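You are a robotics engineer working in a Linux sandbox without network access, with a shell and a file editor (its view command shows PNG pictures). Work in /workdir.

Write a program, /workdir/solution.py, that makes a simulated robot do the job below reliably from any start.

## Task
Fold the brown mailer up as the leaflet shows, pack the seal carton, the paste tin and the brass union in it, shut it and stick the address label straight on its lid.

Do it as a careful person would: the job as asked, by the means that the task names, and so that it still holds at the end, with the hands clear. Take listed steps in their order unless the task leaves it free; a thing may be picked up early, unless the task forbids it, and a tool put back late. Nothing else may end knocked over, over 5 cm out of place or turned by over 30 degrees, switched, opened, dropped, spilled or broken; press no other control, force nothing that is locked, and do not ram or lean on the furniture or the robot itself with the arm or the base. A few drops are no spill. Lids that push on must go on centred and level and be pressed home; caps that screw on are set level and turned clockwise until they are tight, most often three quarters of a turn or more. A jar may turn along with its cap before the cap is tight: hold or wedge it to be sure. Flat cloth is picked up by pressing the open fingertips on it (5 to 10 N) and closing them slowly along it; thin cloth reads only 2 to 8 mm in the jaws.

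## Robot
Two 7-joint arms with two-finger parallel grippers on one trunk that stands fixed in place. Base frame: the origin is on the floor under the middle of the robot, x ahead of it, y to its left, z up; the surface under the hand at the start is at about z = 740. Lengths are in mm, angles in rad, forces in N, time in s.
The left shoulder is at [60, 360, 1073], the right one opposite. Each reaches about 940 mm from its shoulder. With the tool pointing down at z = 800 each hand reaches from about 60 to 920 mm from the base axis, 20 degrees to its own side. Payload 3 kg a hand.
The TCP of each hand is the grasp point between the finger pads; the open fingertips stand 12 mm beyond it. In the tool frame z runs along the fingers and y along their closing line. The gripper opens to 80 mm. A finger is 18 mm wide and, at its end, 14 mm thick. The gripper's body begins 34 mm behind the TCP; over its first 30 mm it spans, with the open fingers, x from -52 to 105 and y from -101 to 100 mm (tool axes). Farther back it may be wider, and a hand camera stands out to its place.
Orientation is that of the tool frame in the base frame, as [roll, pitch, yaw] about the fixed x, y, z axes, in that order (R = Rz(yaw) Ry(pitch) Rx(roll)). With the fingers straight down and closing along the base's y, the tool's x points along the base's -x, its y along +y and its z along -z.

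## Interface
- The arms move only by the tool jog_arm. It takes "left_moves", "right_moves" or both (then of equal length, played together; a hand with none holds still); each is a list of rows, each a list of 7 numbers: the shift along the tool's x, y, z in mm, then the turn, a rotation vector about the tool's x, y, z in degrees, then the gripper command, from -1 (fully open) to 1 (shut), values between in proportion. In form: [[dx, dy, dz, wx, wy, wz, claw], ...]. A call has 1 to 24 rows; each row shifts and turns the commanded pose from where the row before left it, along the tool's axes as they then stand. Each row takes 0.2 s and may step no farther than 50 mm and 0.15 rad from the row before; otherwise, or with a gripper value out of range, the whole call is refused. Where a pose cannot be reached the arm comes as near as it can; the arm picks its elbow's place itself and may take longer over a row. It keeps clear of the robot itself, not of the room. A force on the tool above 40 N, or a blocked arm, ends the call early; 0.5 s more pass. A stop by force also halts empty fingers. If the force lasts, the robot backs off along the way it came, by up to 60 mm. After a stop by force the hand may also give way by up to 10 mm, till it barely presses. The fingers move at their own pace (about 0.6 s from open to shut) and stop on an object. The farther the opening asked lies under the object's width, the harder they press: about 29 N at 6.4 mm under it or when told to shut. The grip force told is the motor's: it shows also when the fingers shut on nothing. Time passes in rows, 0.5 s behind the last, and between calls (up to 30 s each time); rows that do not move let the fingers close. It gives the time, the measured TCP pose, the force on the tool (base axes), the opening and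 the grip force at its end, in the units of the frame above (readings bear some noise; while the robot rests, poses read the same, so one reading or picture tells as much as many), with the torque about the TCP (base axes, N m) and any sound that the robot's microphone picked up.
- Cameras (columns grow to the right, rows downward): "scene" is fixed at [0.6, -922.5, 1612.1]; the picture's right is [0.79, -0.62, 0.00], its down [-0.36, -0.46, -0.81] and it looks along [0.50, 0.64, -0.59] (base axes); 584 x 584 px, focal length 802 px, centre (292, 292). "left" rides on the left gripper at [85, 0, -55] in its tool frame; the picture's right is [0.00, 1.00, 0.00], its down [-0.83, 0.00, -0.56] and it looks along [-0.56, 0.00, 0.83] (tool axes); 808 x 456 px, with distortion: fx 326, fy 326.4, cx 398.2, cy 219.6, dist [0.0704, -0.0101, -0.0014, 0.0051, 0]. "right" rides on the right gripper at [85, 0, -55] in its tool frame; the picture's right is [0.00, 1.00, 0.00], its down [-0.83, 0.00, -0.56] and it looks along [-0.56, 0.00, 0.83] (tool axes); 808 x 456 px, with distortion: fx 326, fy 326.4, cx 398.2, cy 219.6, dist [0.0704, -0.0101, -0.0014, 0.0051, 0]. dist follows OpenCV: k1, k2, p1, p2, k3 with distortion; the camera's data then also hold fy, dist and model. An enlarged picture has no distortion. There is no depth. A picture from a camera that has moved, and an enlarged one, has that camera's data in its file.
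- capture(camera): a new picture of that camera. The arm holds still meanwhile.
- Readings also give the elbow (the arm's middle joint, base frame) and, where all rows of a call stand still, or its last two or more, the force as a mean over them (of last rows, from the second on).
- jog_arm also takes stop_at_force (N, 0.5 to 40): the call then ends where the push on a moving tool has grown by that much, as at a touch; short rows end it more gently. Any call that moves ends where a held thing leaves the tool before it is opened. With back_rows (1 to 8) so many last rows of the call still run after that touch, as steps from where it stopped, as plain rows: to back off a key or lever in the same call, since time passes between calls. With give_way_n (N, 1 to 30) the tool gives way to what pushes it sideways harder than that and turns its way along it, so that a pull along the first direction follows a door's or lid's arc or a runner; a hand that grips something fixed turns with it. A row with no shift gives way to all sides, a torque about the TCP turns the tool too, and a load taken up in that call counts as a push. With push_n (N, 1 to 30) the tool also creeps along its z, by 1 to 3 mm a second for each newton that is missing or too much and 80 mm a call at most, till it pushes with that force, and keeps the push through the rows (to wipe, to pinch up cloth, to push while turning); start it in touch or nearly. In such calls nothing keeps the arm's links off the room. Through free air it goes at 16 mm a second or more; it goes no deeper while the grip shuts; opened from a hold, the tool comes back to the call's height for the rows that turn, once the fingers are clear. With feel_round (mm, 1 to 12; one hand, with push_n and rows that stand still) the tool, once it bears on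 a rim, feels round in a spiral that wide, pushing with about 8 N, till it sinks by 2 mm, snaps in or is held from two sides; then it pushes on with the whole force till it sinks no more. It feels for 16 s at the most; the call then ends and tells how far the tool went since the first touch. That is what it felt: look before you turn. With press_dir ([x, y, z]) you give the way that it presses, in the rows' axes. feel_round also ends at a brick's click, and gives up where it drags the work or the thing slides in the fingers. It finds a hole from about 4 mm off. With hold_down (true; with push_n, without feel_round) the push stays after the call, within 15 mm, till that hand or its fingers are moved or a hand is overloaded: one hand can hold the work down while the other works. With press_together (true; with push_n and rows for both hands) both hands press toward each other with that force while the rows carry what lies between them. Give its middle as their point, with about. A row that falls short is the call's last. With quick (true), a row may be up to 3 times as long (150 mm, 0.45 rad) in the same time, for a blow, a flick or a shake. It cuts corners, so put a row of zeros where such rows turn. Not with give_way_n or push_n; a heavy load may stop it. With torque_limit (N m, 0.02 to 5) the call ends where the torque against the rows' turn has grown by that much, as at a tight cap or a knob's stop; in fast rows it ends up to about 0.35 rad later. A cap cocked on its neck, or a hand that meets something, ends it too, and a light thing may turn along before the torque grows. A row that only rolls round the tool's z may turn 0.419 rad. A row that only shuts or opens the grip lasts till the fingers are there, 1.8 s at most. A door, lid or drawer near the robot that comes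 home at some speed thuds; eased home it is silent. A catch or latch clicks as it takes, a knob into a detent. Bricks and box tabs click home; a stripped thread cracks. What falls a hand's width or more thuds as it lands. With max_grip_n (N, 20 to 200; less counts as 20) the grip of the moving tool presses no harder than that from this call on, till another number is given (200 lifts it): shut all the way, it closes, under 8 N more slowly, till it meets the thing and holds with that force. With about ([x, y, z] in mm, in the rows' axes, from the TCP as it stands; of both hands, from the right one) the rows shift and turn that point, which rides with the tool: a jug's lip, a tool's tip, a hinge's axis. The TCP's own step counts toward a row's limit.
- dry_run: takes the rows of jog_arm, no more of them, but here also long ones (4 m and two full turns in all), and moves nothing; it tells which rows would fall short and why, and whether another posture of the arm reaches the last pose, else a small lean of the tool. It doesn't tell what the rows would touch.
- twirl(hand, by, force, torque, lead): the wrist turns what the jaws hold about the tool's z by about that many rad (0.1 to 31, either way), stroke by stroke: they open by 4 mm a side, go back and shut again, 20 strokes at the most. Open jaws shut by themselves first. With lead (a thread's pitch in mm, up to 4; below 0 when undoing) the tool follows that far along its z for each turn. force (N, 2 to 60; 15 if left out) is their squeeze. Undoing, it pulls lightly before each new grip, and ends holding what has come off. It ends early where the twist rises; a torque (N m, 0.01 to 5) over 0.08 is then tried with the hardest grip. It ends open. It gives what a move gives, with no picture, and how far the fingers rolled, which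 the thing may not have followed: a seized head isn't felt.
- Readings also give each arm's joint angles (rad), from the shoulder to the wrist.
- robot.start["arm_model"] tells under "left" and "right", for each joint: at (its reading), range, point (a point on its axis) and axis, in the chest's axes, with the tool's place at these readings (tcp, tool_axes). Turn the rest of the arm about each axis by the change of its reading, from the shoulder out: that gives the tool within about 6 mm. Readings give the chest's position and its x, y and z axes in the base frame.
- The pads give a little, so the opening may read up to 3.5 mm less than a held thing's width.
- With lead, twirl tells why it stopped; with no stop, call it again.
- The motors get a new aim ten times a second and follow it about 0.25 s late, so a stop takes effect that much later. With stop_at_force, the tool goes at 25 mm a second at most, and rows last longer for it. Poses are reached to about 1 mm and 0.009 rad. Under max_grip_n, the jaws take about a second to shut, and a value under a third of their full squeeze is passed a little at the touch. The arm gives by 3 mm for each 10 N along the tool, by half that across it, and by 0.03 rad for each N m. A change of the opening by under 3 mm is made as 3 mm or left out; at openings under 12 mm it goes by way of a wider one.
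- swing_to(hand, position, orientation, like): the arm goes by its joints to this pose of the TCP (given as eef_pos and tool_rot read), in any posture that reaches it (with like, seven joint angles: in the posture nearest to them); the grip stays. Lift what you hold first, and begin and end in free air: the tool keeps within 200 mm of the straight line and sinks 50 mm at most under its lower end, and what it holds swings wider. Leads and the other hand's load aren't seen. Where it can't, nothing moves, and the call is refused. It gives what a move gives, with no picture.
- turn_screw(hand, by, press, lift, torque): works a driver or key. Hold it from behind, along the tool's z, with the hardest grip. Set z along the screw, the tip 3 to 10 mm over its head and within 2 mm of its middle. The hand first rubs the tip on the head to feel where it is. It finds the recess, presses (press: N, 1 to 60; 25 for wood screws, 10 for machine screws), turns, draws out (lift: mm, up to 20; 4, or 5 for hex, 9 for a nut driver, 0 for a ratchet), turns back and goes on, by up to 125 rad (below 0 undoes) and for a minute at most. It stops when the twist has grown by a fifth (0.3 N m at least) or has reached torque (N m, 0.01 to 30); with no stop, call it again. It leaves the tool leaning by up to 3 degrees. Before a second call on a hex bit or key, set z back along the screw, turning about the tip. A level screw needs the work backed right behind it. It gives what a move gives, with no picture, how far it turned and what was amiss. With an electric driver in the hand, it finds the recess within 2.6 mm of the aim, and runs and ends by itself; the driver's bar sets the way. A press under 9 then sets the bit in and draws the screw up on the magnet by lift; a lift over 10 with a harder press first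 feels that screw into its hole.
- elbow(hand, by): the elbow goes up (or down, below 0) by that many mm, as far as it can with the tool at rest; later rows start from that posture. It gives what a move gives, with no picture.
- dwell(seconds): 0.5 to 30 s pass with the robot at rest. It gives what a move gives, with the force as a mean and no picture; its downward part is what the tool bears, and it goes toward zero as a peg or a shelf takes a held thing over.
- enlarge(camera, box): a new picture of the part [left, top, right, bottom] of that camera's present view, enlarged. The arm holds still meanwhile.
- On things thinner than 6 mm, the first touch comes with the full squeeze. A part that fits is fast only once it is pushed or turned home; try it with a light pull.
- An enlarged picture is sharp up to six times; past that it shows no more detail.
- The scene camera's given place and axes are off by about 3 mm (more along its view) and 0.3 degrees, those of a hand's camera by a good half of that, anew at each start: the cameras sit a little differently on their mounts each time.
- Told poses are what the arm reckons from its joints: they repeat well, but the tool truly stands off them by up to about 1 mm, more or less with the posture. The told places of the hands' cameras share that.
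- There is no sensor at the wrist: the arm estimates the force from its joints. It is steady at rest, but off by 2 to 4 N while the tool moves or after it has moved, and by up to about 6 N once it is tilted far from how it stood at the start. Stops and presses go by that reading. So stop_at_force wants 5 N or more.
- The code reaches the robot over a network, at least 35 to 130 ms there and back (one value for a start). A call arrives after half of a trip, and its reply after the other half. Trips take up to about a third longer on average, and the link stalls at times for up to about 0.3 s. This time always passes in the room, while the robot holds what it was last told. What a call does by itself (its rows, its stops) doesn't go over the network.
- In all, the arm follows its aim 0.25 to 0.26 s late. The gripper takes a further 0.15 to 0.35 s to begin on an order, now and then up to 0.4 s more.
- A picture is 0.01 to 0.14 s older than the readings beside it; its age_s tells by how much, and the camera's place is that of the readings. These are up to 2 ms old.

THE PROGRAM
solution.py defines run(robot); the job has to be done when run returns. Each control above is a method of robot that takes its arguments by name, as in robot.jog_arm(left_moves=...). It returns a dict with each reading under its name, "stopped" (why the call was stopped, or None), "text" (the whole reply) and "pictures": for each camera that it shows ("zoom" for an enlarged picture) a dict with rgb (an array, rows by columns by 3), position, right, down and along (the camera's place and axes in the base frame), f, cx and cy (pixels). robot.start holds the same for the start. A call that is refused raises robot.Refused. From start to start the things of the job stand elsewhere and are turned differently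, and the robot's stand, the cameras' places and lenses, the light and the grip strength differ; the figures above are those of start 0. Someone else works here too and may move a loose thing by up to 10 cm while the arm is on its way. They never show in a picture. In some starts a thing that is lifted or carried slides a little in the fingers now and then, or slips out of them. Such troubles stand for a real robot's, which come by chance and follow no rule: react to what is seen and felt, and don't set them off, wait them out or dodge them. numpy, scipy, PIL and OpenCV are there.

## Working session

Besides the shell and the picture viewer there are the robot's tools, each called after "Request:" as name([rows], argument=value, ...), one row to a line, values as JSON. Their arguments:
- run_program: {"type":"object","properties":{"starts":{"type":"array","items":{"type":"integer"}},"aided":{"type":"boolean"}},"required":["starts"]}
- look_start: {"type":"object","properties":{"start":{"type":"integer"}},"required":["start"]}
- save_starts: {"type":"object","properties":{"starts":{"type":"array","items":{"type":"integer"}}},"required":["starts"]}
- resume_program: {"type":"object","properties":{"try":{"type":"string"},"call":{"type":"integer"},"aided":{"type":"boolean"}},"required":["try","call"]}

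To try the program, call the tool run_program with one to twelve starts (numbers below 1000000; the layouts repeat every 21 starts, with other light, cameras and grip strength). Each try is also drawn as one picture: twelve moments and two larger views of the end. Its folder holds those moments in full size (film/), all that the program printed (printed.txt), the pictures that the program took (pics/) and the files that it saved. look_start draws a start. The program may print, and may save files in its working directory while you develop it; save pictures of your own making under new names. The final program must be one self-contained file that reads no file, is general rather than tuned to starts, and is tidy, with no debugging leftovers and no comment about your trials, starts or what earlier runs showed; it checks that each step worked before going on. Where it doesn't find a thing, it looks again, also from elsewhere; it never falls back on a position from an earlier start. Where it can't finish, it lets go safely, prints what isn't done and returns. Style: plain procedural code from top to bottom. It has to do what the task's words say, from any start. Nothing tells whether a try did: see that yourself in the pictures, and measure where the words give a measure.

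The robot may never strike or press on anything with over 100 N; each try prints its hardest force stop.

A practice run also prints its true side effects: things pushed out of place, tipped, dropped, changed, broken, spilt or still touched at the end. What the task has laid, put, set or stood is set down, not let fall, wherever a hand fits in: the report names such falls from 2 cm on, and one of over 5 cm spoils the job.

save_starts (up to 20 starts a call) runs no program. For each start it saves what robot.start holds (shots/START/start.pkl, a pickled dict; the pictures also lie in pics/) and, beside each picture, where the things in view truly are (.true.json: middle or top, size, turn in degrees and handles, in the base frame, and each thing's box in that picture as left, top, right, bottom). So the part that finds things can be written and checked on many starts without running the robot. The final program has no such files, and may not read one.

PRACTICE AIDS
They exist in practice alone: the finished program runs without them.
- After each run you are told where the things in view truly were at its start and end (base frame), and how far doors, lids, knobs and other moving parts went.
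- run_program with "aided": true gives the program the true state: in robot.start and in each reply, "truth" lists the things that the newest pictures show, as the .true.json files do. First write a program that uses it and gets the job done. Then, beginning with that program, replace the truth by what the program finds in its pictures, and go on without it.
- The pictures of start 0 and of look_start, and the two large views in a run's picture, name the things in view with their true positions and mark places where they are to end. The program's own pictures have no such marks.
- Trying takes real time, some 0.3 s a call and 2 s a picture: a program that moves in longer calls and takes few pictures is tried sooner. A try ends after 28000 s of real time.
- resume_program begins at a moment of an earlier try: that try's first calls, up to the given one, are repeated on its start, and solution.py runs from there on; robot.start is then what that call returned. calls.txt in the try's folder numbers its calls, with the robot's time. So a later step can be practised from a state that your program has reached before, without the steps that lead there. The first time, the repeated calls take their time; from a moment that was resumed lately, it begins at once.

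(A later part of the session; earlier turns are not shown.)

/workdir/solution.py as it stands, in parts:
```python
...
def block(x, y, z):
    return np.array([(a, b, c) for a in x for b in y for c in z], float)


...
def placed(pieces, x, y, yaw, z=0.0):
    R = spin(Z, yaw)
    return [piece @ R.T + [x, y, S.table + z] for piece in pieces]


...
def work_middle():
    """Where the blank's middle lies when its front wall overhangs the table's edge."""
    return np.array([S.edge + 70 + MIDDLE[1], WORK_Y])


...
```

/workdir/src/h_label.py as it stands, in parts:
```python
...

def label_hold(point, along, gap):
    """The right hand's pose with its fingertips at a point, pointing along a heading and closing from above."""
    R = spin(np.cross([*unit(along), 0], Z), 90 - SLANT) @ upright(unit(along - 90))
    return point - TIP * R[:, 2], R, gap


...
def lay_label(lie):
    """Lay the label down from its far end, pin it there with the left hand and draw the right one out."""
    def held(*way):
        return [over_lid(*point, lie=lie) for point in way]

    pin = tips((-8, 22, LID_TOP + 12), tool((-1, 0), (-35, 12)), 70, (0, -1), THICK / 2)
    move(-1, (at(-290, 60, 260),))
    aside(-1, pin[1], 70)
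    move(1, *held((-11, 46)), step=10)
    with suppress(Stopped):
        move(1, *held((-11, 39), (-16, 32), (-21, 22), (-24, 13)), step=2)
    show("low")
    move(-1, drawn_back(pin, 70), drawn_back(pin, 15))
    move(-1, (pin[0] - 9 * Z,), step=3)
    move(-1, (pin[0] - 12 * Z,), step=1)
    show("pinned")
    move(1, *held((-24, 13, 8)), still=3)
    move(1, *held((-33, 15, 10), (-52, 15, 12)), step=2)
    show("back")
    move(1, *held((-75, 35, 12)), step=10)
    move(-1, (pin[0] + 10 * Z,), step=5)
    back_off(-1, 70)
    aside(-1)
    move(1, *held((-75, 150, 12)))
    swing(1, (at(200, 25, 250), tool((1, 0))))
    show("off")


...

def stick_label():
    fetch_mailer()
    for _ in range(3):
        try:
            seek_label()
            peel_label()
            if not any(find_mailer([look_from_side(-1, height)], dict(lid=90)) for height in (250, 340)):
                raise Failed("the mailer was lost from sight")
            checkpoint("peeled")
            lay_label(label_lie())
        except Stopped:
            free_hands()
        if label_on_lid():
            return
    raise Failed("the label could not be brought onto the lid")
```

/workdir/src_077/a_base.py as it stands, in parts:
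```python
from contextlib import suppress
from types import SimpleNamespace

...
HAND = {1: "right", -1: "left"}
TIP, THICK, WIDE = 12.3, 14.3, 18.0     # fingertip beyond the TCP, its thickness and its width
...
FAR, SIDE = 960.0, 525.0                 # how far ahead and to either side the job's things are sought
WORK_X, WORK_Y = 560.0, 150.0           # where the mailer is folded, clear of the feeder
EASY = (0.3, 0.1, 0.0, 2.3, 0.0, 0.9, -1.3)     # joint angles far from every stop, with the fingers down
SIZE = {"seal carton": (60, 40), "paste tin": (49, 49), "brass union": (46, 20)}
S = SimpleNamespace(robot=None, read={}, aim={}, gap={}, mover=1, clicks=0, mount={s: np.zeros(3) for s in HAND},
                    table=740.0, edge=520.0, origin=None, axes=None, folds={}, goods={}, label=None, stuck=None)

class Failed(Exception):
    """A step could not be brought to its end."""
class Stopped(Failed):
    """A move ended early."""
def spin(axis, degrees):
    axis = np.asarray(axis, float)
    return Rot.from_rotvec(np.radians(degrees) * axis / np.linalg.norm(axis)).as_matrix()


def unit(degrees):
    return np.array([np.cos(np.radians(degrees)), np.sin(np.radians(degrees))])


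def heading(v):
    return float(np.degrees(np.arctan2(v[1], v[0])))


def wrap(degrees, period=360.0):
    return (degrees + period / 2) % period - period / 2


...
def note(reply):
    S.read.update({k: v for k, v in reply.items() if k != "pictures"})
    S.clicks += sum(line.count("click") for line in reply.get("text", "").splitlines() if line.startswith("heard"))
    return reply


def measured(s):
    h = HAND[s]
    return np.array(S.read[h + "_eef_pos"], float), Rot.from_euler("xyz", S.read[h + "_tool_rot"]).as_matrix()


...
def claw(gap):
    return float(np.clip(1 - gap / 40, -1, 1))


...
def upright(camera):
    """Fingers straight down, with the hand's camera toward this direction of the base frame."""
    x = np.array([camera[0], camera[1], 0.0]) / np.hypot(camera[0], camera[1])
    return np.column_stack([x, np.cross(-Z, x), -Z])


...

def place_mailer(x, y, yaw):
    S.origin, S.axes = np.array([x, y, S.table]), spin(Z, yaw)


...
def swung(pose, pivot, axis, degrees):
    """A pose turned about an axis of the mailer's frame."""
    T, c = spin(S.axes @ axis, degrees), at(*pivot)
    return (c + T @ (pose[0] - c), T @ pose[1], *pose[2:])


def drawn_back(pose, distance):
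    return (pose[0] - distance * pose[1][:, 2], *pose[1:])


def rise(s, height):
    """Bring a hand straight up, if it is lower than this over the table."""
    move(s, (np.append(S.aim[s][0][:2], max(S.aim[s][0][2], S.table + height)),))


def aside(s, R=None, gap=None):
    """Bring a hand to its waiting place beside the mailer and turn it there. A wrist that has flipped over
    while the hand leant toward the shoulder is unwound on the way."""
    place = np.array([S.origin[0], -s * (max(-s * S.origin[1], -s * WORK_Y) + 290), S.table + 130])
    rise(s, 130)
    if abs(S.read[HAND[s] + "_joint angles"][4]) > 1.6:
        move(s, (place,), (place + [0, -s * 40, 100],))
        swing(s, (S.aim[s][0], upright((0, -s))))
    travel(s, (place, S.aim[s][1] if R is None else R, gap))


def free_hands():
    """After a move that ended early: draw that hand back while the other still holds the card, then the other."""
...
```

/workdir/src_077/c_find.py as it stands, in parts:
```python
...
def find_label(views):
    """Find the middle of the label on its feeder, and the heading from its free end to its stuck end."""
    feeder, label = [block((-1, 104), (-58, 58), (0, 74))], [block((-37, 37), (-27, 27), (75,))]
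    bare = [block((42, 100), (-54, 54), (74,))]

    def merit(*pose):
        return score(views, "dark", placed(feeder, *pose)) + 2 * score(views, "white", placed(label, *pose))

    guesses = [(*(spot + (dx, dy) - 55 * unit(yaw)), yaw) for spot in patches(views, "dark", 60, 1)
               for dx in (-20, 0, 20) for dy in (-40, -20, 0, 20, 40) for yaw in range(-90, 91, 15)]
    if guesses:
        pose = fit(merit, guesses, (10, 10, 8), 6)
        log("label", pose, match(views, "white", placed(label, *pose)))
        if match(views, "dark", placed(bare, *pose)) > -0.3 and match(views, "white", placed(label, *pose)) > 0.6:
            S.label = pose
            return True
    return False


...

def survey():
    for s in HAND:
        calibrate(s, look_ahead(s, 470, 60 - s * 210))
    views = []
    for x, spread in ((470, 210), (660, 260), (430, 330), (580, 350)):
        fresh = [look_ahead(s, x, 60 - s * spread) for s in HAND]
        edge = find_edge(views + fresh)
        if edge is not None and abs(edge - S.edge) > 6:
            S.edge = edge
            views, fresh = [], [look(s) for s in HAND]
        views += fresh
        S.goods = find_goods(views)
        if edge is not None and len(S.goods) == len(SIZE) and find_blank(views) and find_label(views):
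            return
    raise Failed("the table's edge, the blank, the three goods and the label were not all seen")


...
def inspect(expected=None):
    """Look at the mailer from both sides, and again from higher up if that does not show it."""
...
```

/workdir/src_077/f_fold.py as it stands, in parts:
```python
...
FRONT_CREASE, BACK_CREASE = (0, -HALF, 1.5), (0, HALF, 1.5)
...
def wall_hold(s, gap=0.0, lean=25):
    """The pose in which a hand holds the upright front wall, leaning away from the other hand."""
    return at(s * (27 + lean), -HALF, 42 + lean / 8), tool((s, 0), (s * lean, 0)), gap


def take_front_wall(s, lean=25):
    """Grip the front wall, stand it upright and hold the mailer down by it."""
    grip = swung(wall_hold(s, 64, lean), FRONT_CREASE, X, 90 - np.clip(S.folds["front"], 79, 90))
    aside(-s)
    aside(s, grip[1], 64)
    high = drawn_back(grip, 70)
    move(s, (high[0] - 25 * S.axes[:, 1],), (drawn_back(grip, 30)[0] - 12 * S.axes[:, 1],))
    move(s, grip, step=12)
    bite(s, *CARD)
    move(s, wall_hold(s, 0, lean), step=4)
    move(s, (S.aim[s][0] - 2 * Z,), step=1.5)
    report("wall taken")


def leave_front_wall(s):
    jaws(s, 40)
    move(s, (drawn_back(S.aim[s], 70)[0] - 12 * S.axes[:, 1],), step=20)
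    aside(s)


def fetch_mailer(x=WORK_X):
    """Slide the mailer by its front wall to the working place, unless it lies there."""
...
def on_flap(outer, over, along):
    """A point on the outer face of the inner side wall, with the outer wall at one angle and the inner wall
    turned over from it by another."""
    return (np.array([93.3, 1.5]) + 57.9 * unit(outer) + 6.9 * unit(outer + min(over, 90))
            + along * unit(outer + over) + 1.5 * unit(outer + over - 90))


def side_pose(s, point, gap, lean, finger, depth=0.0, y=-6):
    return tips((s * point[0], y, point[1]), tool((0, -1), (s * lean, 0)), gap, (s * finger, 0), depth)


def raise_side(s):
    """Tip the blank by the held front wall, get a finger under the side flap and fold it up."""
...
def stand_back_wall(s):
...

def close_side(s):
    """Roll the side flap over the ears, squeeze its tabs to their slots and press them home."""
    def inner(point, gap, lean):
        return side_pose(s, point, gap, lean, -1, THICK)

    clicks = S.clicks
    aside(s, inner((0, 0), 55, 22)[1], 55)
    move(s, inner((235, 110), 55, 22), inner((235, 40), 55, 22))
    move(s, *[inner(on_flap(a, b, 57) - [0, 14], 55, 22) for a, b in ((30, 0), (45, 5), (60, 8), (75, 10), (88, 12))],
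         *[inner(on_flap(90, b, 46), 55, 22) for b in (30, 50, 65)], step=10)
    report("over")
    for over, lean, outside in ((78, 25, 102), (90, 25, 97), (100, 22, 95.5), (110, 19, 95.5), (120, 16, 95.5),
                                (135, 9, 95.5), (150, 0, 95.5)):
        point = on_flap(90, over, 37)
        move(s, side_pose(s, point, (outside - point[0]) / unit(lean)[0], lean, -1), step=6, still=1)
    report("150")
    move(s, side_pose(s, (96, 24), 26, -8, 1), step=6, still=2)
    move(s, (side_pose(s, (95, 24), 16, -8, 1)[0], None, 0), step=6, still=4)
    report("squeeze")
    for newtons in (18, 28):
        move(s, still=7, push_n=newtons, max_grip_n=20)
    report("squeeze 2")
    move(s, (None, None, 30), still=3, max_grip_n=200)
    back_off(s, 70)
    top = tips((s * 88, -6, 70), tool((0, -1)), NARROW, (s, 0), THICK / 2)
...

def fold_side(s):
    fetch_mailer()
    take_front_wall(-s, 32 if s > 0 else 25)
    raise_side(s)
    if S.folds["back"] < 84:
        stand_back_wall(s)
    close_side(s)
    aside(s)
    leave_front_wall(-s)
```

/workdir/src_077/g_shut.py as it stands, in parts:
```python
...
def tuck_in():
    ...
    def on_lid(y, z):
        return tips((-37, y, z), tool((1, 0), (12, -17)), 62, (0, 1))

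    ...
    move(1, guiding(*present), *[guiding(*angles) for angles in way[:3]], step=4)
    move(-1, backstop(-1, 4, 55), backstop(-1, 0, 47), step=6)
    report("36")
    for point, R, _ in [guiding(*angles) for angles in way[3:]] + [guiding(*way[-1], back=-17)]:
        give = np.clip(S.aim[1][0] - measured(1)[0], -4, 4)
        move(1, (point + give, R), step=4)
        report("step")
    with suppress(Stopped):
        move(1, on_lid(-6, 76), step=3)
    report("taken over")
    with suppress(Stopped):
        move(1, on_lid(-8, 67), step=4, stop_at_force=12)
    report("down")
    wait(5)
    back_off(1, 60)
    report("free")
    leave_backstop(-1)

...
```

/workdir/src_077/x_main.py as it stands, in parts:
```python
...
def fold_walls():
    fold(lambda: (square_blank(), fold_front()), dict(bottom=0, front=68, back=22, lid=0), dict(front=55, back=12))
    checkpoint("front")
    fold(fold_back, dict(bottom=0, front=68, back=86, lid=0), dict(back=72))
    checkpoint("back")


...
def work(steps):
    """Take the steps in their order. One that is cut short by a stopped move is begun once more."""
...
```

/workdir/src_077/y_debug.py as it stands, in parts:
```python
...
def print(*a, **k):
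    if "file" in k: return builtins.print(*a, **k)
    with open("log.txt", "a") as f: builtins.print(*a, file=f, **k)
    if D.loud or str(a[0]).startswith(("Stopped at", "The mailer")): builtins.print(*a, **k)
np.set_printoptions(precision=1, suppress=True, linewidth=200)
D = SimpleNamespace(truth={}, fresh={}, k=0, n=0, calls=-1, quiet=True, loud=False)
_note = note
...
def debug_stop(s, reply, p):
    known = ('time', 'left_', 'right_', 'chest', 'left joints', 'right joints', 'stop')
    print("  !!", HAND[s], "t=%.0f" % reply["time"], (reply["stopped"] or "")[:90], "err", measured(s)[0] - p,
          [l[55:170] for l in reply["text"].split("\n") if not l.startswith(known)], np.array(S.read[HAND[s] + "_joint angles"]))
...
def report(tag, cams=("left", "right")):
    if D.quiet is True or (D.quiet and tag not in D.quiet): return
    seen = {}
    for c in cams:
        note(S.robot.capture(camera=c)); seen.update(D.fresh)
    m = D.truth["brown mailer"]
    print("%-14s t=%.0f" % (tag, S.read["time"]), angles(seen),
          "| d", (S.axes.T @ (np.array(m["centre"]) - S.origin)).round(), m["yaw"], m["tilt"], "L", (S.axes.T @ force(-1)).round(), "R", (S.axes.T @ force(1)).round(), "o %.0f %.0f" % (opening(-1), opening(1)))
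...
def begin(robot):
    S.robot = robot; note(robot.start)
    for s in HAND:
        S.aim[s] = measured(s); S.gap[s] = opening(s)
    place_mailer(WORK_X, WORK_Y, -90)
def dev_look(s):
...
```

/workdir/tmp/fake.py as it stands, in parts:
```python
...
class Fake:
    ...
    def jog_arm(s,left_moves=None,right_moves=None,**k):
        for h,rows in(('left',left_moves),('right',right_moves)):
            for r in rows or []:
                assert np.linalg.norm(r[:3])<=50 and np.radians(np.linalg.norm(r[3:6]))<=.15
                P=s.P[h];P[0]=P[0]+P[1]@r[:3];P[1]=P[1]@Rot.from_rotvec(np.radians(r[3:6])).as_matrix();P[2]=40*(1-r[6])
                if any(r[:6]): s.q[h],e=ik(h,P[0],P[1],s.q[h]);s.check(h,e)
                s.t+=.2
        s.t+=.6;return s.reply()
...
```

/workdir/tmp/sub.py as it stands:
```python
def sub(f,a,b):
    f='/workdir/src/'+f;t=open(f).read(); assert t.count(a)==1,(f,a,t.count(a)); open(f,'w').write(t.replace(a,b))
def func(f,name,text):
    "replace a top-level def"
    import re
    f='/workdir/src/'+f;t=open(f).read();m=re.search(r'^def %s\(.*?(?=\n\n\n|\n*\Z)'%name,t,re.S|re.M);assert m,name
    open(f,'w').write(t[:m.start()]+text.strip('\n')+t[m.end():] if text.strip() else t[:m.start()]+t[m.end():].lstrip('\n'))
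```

```bash
cd /workdir/tmp; cat > e1.py <<'EOF'
from sub import *
f='../src/a_base.py'
func(f,'move','''def meets_feeder(p, R, gap):
    """Whether a hand in this pose would reach into the feeder, which stands fast on the table."""
    if S.label is None:
        return False
    hand = [(x, y, z) for x in (-20, 20) for y in np.linspace(-102, 102, 7) for z in (-34, -105)]
    hand += [(x, y, -46) for x in (-53, 77, 111) for y in (-15, 15)] + [(0, k * (gap / 2 + THICK), TIP) for k in (1, -1)]
    points = (hand @ R.T + p - [*S.label[:2], S.table]) @ spin(Z, S.label[2])
    return np.all((points > np.min(FEEDER, 1) - 5) & (points < np.max(FEEDER, 1) + 5), axis=1).any()


def move(s, *poses, step=45.0, still=0, **options):
    """Take one hand through poses (point, axes, opening); None keeps a part. The robot halts when card slides
    out from between the fingers; unless they were shut on it, that is no harm and the move goes on."""
    (p, R), gap, way = S.aim[s], S.gap[s], []
    gripping, S.mover = gap == 0, s
    for pose in poses:
        q, Q, gap = [old if new is None else new for new, old in zip((*pose, None, None), (p, R, gap))]
        w = Rot.from_matrix(R.T @ Q).as_rotvec()
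        n = max(1, int(np.ceil(max(np.linalg.norm(q - p) / step, np.linalg.norm(w) / 0.14))))
        way += [(p + (q - p) * k / n, R @ Rot.from_rotvec(w * k / n).as_matrix(), gap) for k in range(1, n + 1)]
        p, R = q, Q
    way += [(p, R, gap)] * still
    if any(meets_feeder(*pose) for pose in way) and not meets_feeder(*S.aim[s], S.gap[s]):
        raise Stopped("the feeder is in the %s hand's way" % HAND[s])
    while way:
        part = way[:24]
        rows = [[*(A.T @ (b - a)).tolist(), *Rot.from_matrix(A.T @ B).as_rotvec(degrees=True).tolist(), claw(gap)]
                for (a, A, *_), (b, B, gap) in zip([S.aim[s]] + part, part)]
        reply = note(S.robot.jog_arm(**{HAND[s] + "_moves": rows}, **options))
        S.aim[s], S.gap[s] = part[-1][:2], part[-1][2]
        if reply["stopped"] or "out of reach" in reply["text"]:
            debug_stop(s, reply, p)
            for side in (HAND if reply["stopped"] else [s]):
                S.aim[side] = measured(side)
            halt = re.search(r"row (\\d+).*left the tool", reply["stopped"] or "")
            if halt and not gripping:
                return move(s, *way[int(halt[1]) - 1:], step=step + 3, **options)
            raise Stopped(reply["stopped"] or "the %s hand did not reach its pose" % HAND[s])
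        way = way[24:]
''')
sub(f,'from contextlib import suppress\n','import re\nfrom contextlib import suppress\n')
sub(f,'''WORK_X, WORK_Y = 560.0, 150.0           # where the mailer is folded, clear of the feeder
''','''WORK = (560.0, 150.0)                   # where both hands reach the mailer well
FEEDER = ((-1, 104), (-58, 58), (0, 74))        # its extent, from the middle of the label on it
''')
sub(f,'''table=740.0, edge=520.0, origin=None, axes=None, folds={}, goods={}, label=None, stuck=None)''','''table=740.0, edge=520.0, work=np.array(WORK), origin=None, axes=None, folds={}, goods={},
                    label=None, stuck=None)''')
sub(f,'-s * WORK_Y) + 290)','-s * S.work[1]) + 290)')
f='../src/c_find.py'
sub(f,'[block((-1, 104), (-58, 58), (0, 74))]','[block(*FEEDER)]')
sub(f,'''and find_label(views):
            return
''','''and find_label(views):
            return choose_working_place()
''')
sub(f,'def survey():','''def choose_working_place():
    """The right hand needs room beside the mailer, so a feeder that stands close moves the work to the left."""
    x, y, _ = placed([block(*FEEDER)], *S.label)[0].T
    S.work[1] = np.clip(y[x < WORK[0] + 110].max(initial=-SIDE) + 400, WORK[1], WORK[1] + 65)


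def survey():''')
sub('../src/d_goods.py','MIDDLE[1], WORK_Y]','MIDDLE[1], S.work[1]]')
sub('../src/y_debug.py','place_mailer(WORK_X, WORK_Y, -90)','place_mailer(*WORK, -90)')
sub('../src/y_debug.py','''    if D.quiet is True or''','''    if tag in D.fail:
        D.fail.remove(tag); print("  forced stop at", tag); raise Stopped("forced")
    if D.quiet is True or''')
sub('../src/y_debug.py','loud=False)','loud=False, fail=[])')
sub('../src/h_label.py','''def stick_label():
    fetch_mailer()
''','''def stick_label():
''')
f='../src/f_fold.py'
func(f,'fetch_mailer','''def fetch_mailer(x=WORK[0]):
    """Slide the mailer by its front wall to the working place, unless it lies there or its lid is in the way."""
    for _ in range(4):
        there = np.linalg.norm(S.origin[:2] - (x, S.work[1])) < 16 and abs(wrap(heading(S.axes[:, 0]) + 90)) < 5
        if there or S.folds["lid"] > 18:
            return
        try:
            take_front_wall(1, 0)
            place_mailer(x, S.work[1], -90)
            move(1, (S.aim[1][0] + 4 * Z,), (wall_hold(1, 0, 0)[0] + 2 * Z, wall_hold(1, 0, 0)[1]), step=6)
            move(1, wall_hold(1, 0, 0), step=1.5)
            leave_front_wall(1)
        except Stopped:
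            free_hands()
        inspect({name: S.folds[name] for name in ("bottom", "front", "back", "lid")})
    raise Failed("the mailer could not be brought to the working place")
''')
sub(f,'''FRONT_CREASE, X, 90 - np.clip(S.folds["front"], 79, 90))
''','''FRONT_CREASE, X, 90 - np.clip(S.folds["front"], 79, 90))
    grip = swung(grip, BACK_CREASE, X, -S.folds["bottom"] * (S.folds["bottom"] > 10))
''')
sub(f,'''    high = drawn_back(grip, 70)
    move(s, (high[0] - 25 * S.axes[:, 1],), (drawn_back(grip, 30)[0] - 12 * S.axes[:, 1],))
''','''    high = drawn_back(grip, 70)[0] - 25 * S.axes[:, 1]
    rise(s, high[2] - S.table)
    move(s, (high,), (drawn_back(grip, 30)[0] - 12 * S.axes[:, 1],))
''')
sub(f,'''    """Roll the side flap over the ears, squeeze its tabs to their slots and press them home."""
    def inner(point, gap, lean):
        return side_pose(s, point, gap, lean, -1, THICK)

    clicks = S.clicks
    aside(s, inner((0, 0), 55, 22)[1], 55)
    move(s, inner((235, 110), 55, 22), inner((235, 40), 55, 22))
    move(s, *[inner(on_flap(a, b, 57) - [0, 14], 55, 22) for a, b in ((30, 0), (45, 5), (60, 8), (75, 10), (88, 12))],
         *[inner(on_flap(90, b, 46), 55, 22) for b in (30, 50, 65)], step=10)
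    report("over")
    for over, lean, outside in ((78, 25, 102), (90, 25, 97), (100, 22, 95.5), (110, 19, 95.5), (120, 16, 95.5),
                                (135, 9, 95.5), (150, 0, 95.5)):
        point = on_flap(90, over, 37)
        move(s, side_pose(s, point, (outside - point[0]) / unit(lean)[0], lean, -1), step=6, still=1)
    report("150")
''','''    """Straddle the side flap and roll it over the ears, squeeze its tabs to their slots and press them home."""
    clicks = S.clicks
    for stage in ((78, 25, 102), (90, 25, 97), (100, 22), (110, 19), (120, 16), (135, 9), (150, 0)):
        move(s, straddling(s, *stage), step=6, still=1)
    report("150")
''')
sub(f,'def close_side(s):','''def straddling(s, over, lean, outside=95.5):
    """The pose with the inner finger on the inner side wall, while the outer one keeps the outer wall upright."""
    point = on_flap(90, over, 37)
    return side_pose(s, point, (outside - point[0]) / unit(lean)[0], lean, -1)


def bend_side(s):
    """Push the raised side flap upright with the back of the inner finger, and bend it over the ears."""
    def inner(point, gap=55):
        return side_pose(s, point, gap, 22, -1, THICK)

    aside(s, inner((0, 0))[1], 20)
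    move(s, inner((230, 110), 20), inner((230, 70), 20))
    move(s, inner((230, 40), 20), step=15)
    move(s, inner(on_flap(30, 0, 57) - [0, 14], 20),
         *[inner(on_flap(a, b, 57) - [0, 14]) for a, b in ((45, 5), (60, 8), (75, 10), (88, 12))],
         *[inner(on_flap(90, b, 46)) for b in (30, 50, 65)], step=10)
    report("over")


def gather_side(s):
    """Push a side flap that is bent over already, but has sprung back, upright again."""
    p, R, gap = straddling(s, 78, 25, 102)
    aside(s, R, gap)
    move(s, (p + S.axes @ [s * 115, 0, 45],), (p + S.axes @ [s * 110, 0, 0],), step=30)
    move(s, (p,), step=8)
    report("gathered")


def close_side(s):''')
func(f,'fold_side','''def fold_side(s):
    fetch_mailer()
    bent = S.folds.get(HAND[s] + " outer", 0) > 42
    take_front_wall(-s, 32 if s > 0 else 25)
    if not bent:
        raise_side(s)
    if S.folds["back"] < 84:
        stand_back_wall(s)
    (gather_side if bent else bend_side)(s)
    close_side(s)
    aside(s)
    leave_front_wall(-s)
''')
sub('../src/x_main.py','dict(front=55, back=12))','dict(front=55))')
sub('../src/g_shut.py','''    with suppress(Stopped):
        move(1, on_lid(-6, 76), step=3)
''','''    move(1, on_lid(-6, 76), step=3)
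''')
EOF
python3 e1.py; cd ..; grep -n "WORK_[XY]" src/[a-y]_*.py; ./res.sh 078_start17 fold_in_ears 'D.loud=True; D.fail=["150"]; D.quiet=("gathered","squeeze 2"); work(STEPS[4:5])'; python3 - <<'E'
import re
s=open('/workdir/solution.py').read()
s=re.sub(r"def run\(robot\):.*","",s,flags=re.S); g={}; exec(s,g)
import numpy as np
S=g['S'];S.label=np.array([566,-267,5.]);g['choose_working_place']();print(S.work)
for wy in (150,S.work[1]):
    g['place_mailer'](560,wy,-90)
    print([g['meets_feeder'](*g['side_pose'](1,(x,40),gap,22,-1,14.3)) for x,gap in ((235,55),(230,20))])
S.label=np.array([592,-377,28.]);ah=np.append(g['unit'](28),0);end=np.array([592,-377,821])-21*ah
print([g['meets_feeder'](*g['label_hold'](end+d*ah,28,gap)) for d in (0,-35) for gap in (34,0)])
E
```

```text
call 355
[560.  199.8]
[np.True_, np.True_]
[np.False_, np.False_]
[np.False_, np.False_, np.False_, np.False_]
```

```bash
cd /workdir; ls; ls src; wc -l src/*.py
```

```text
build.sh
dev
go.sh
pics
res.sh
runs
shots
solution.py
src
src_054
src_059
src_077
start0
tmp
a_base.py
b_see.py
c_find.py
d_goods.py
e_square.py
f_fold.py
g_shut.py
h_label.py
x_main.py
y_debug.py
z_run.py
  248 src/a_base.py
  174 src/b_see.py
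  169 src/c_find.py
  239 src/d_goods.py
   73 src/e_square.py
  291 src/f_fold.py
  155 src/g_shut.py
  150 src/h_label.py
   75 src/x_main.py
   69 src/y_debug.py
    3 src/z_run.py
 1646 total
```

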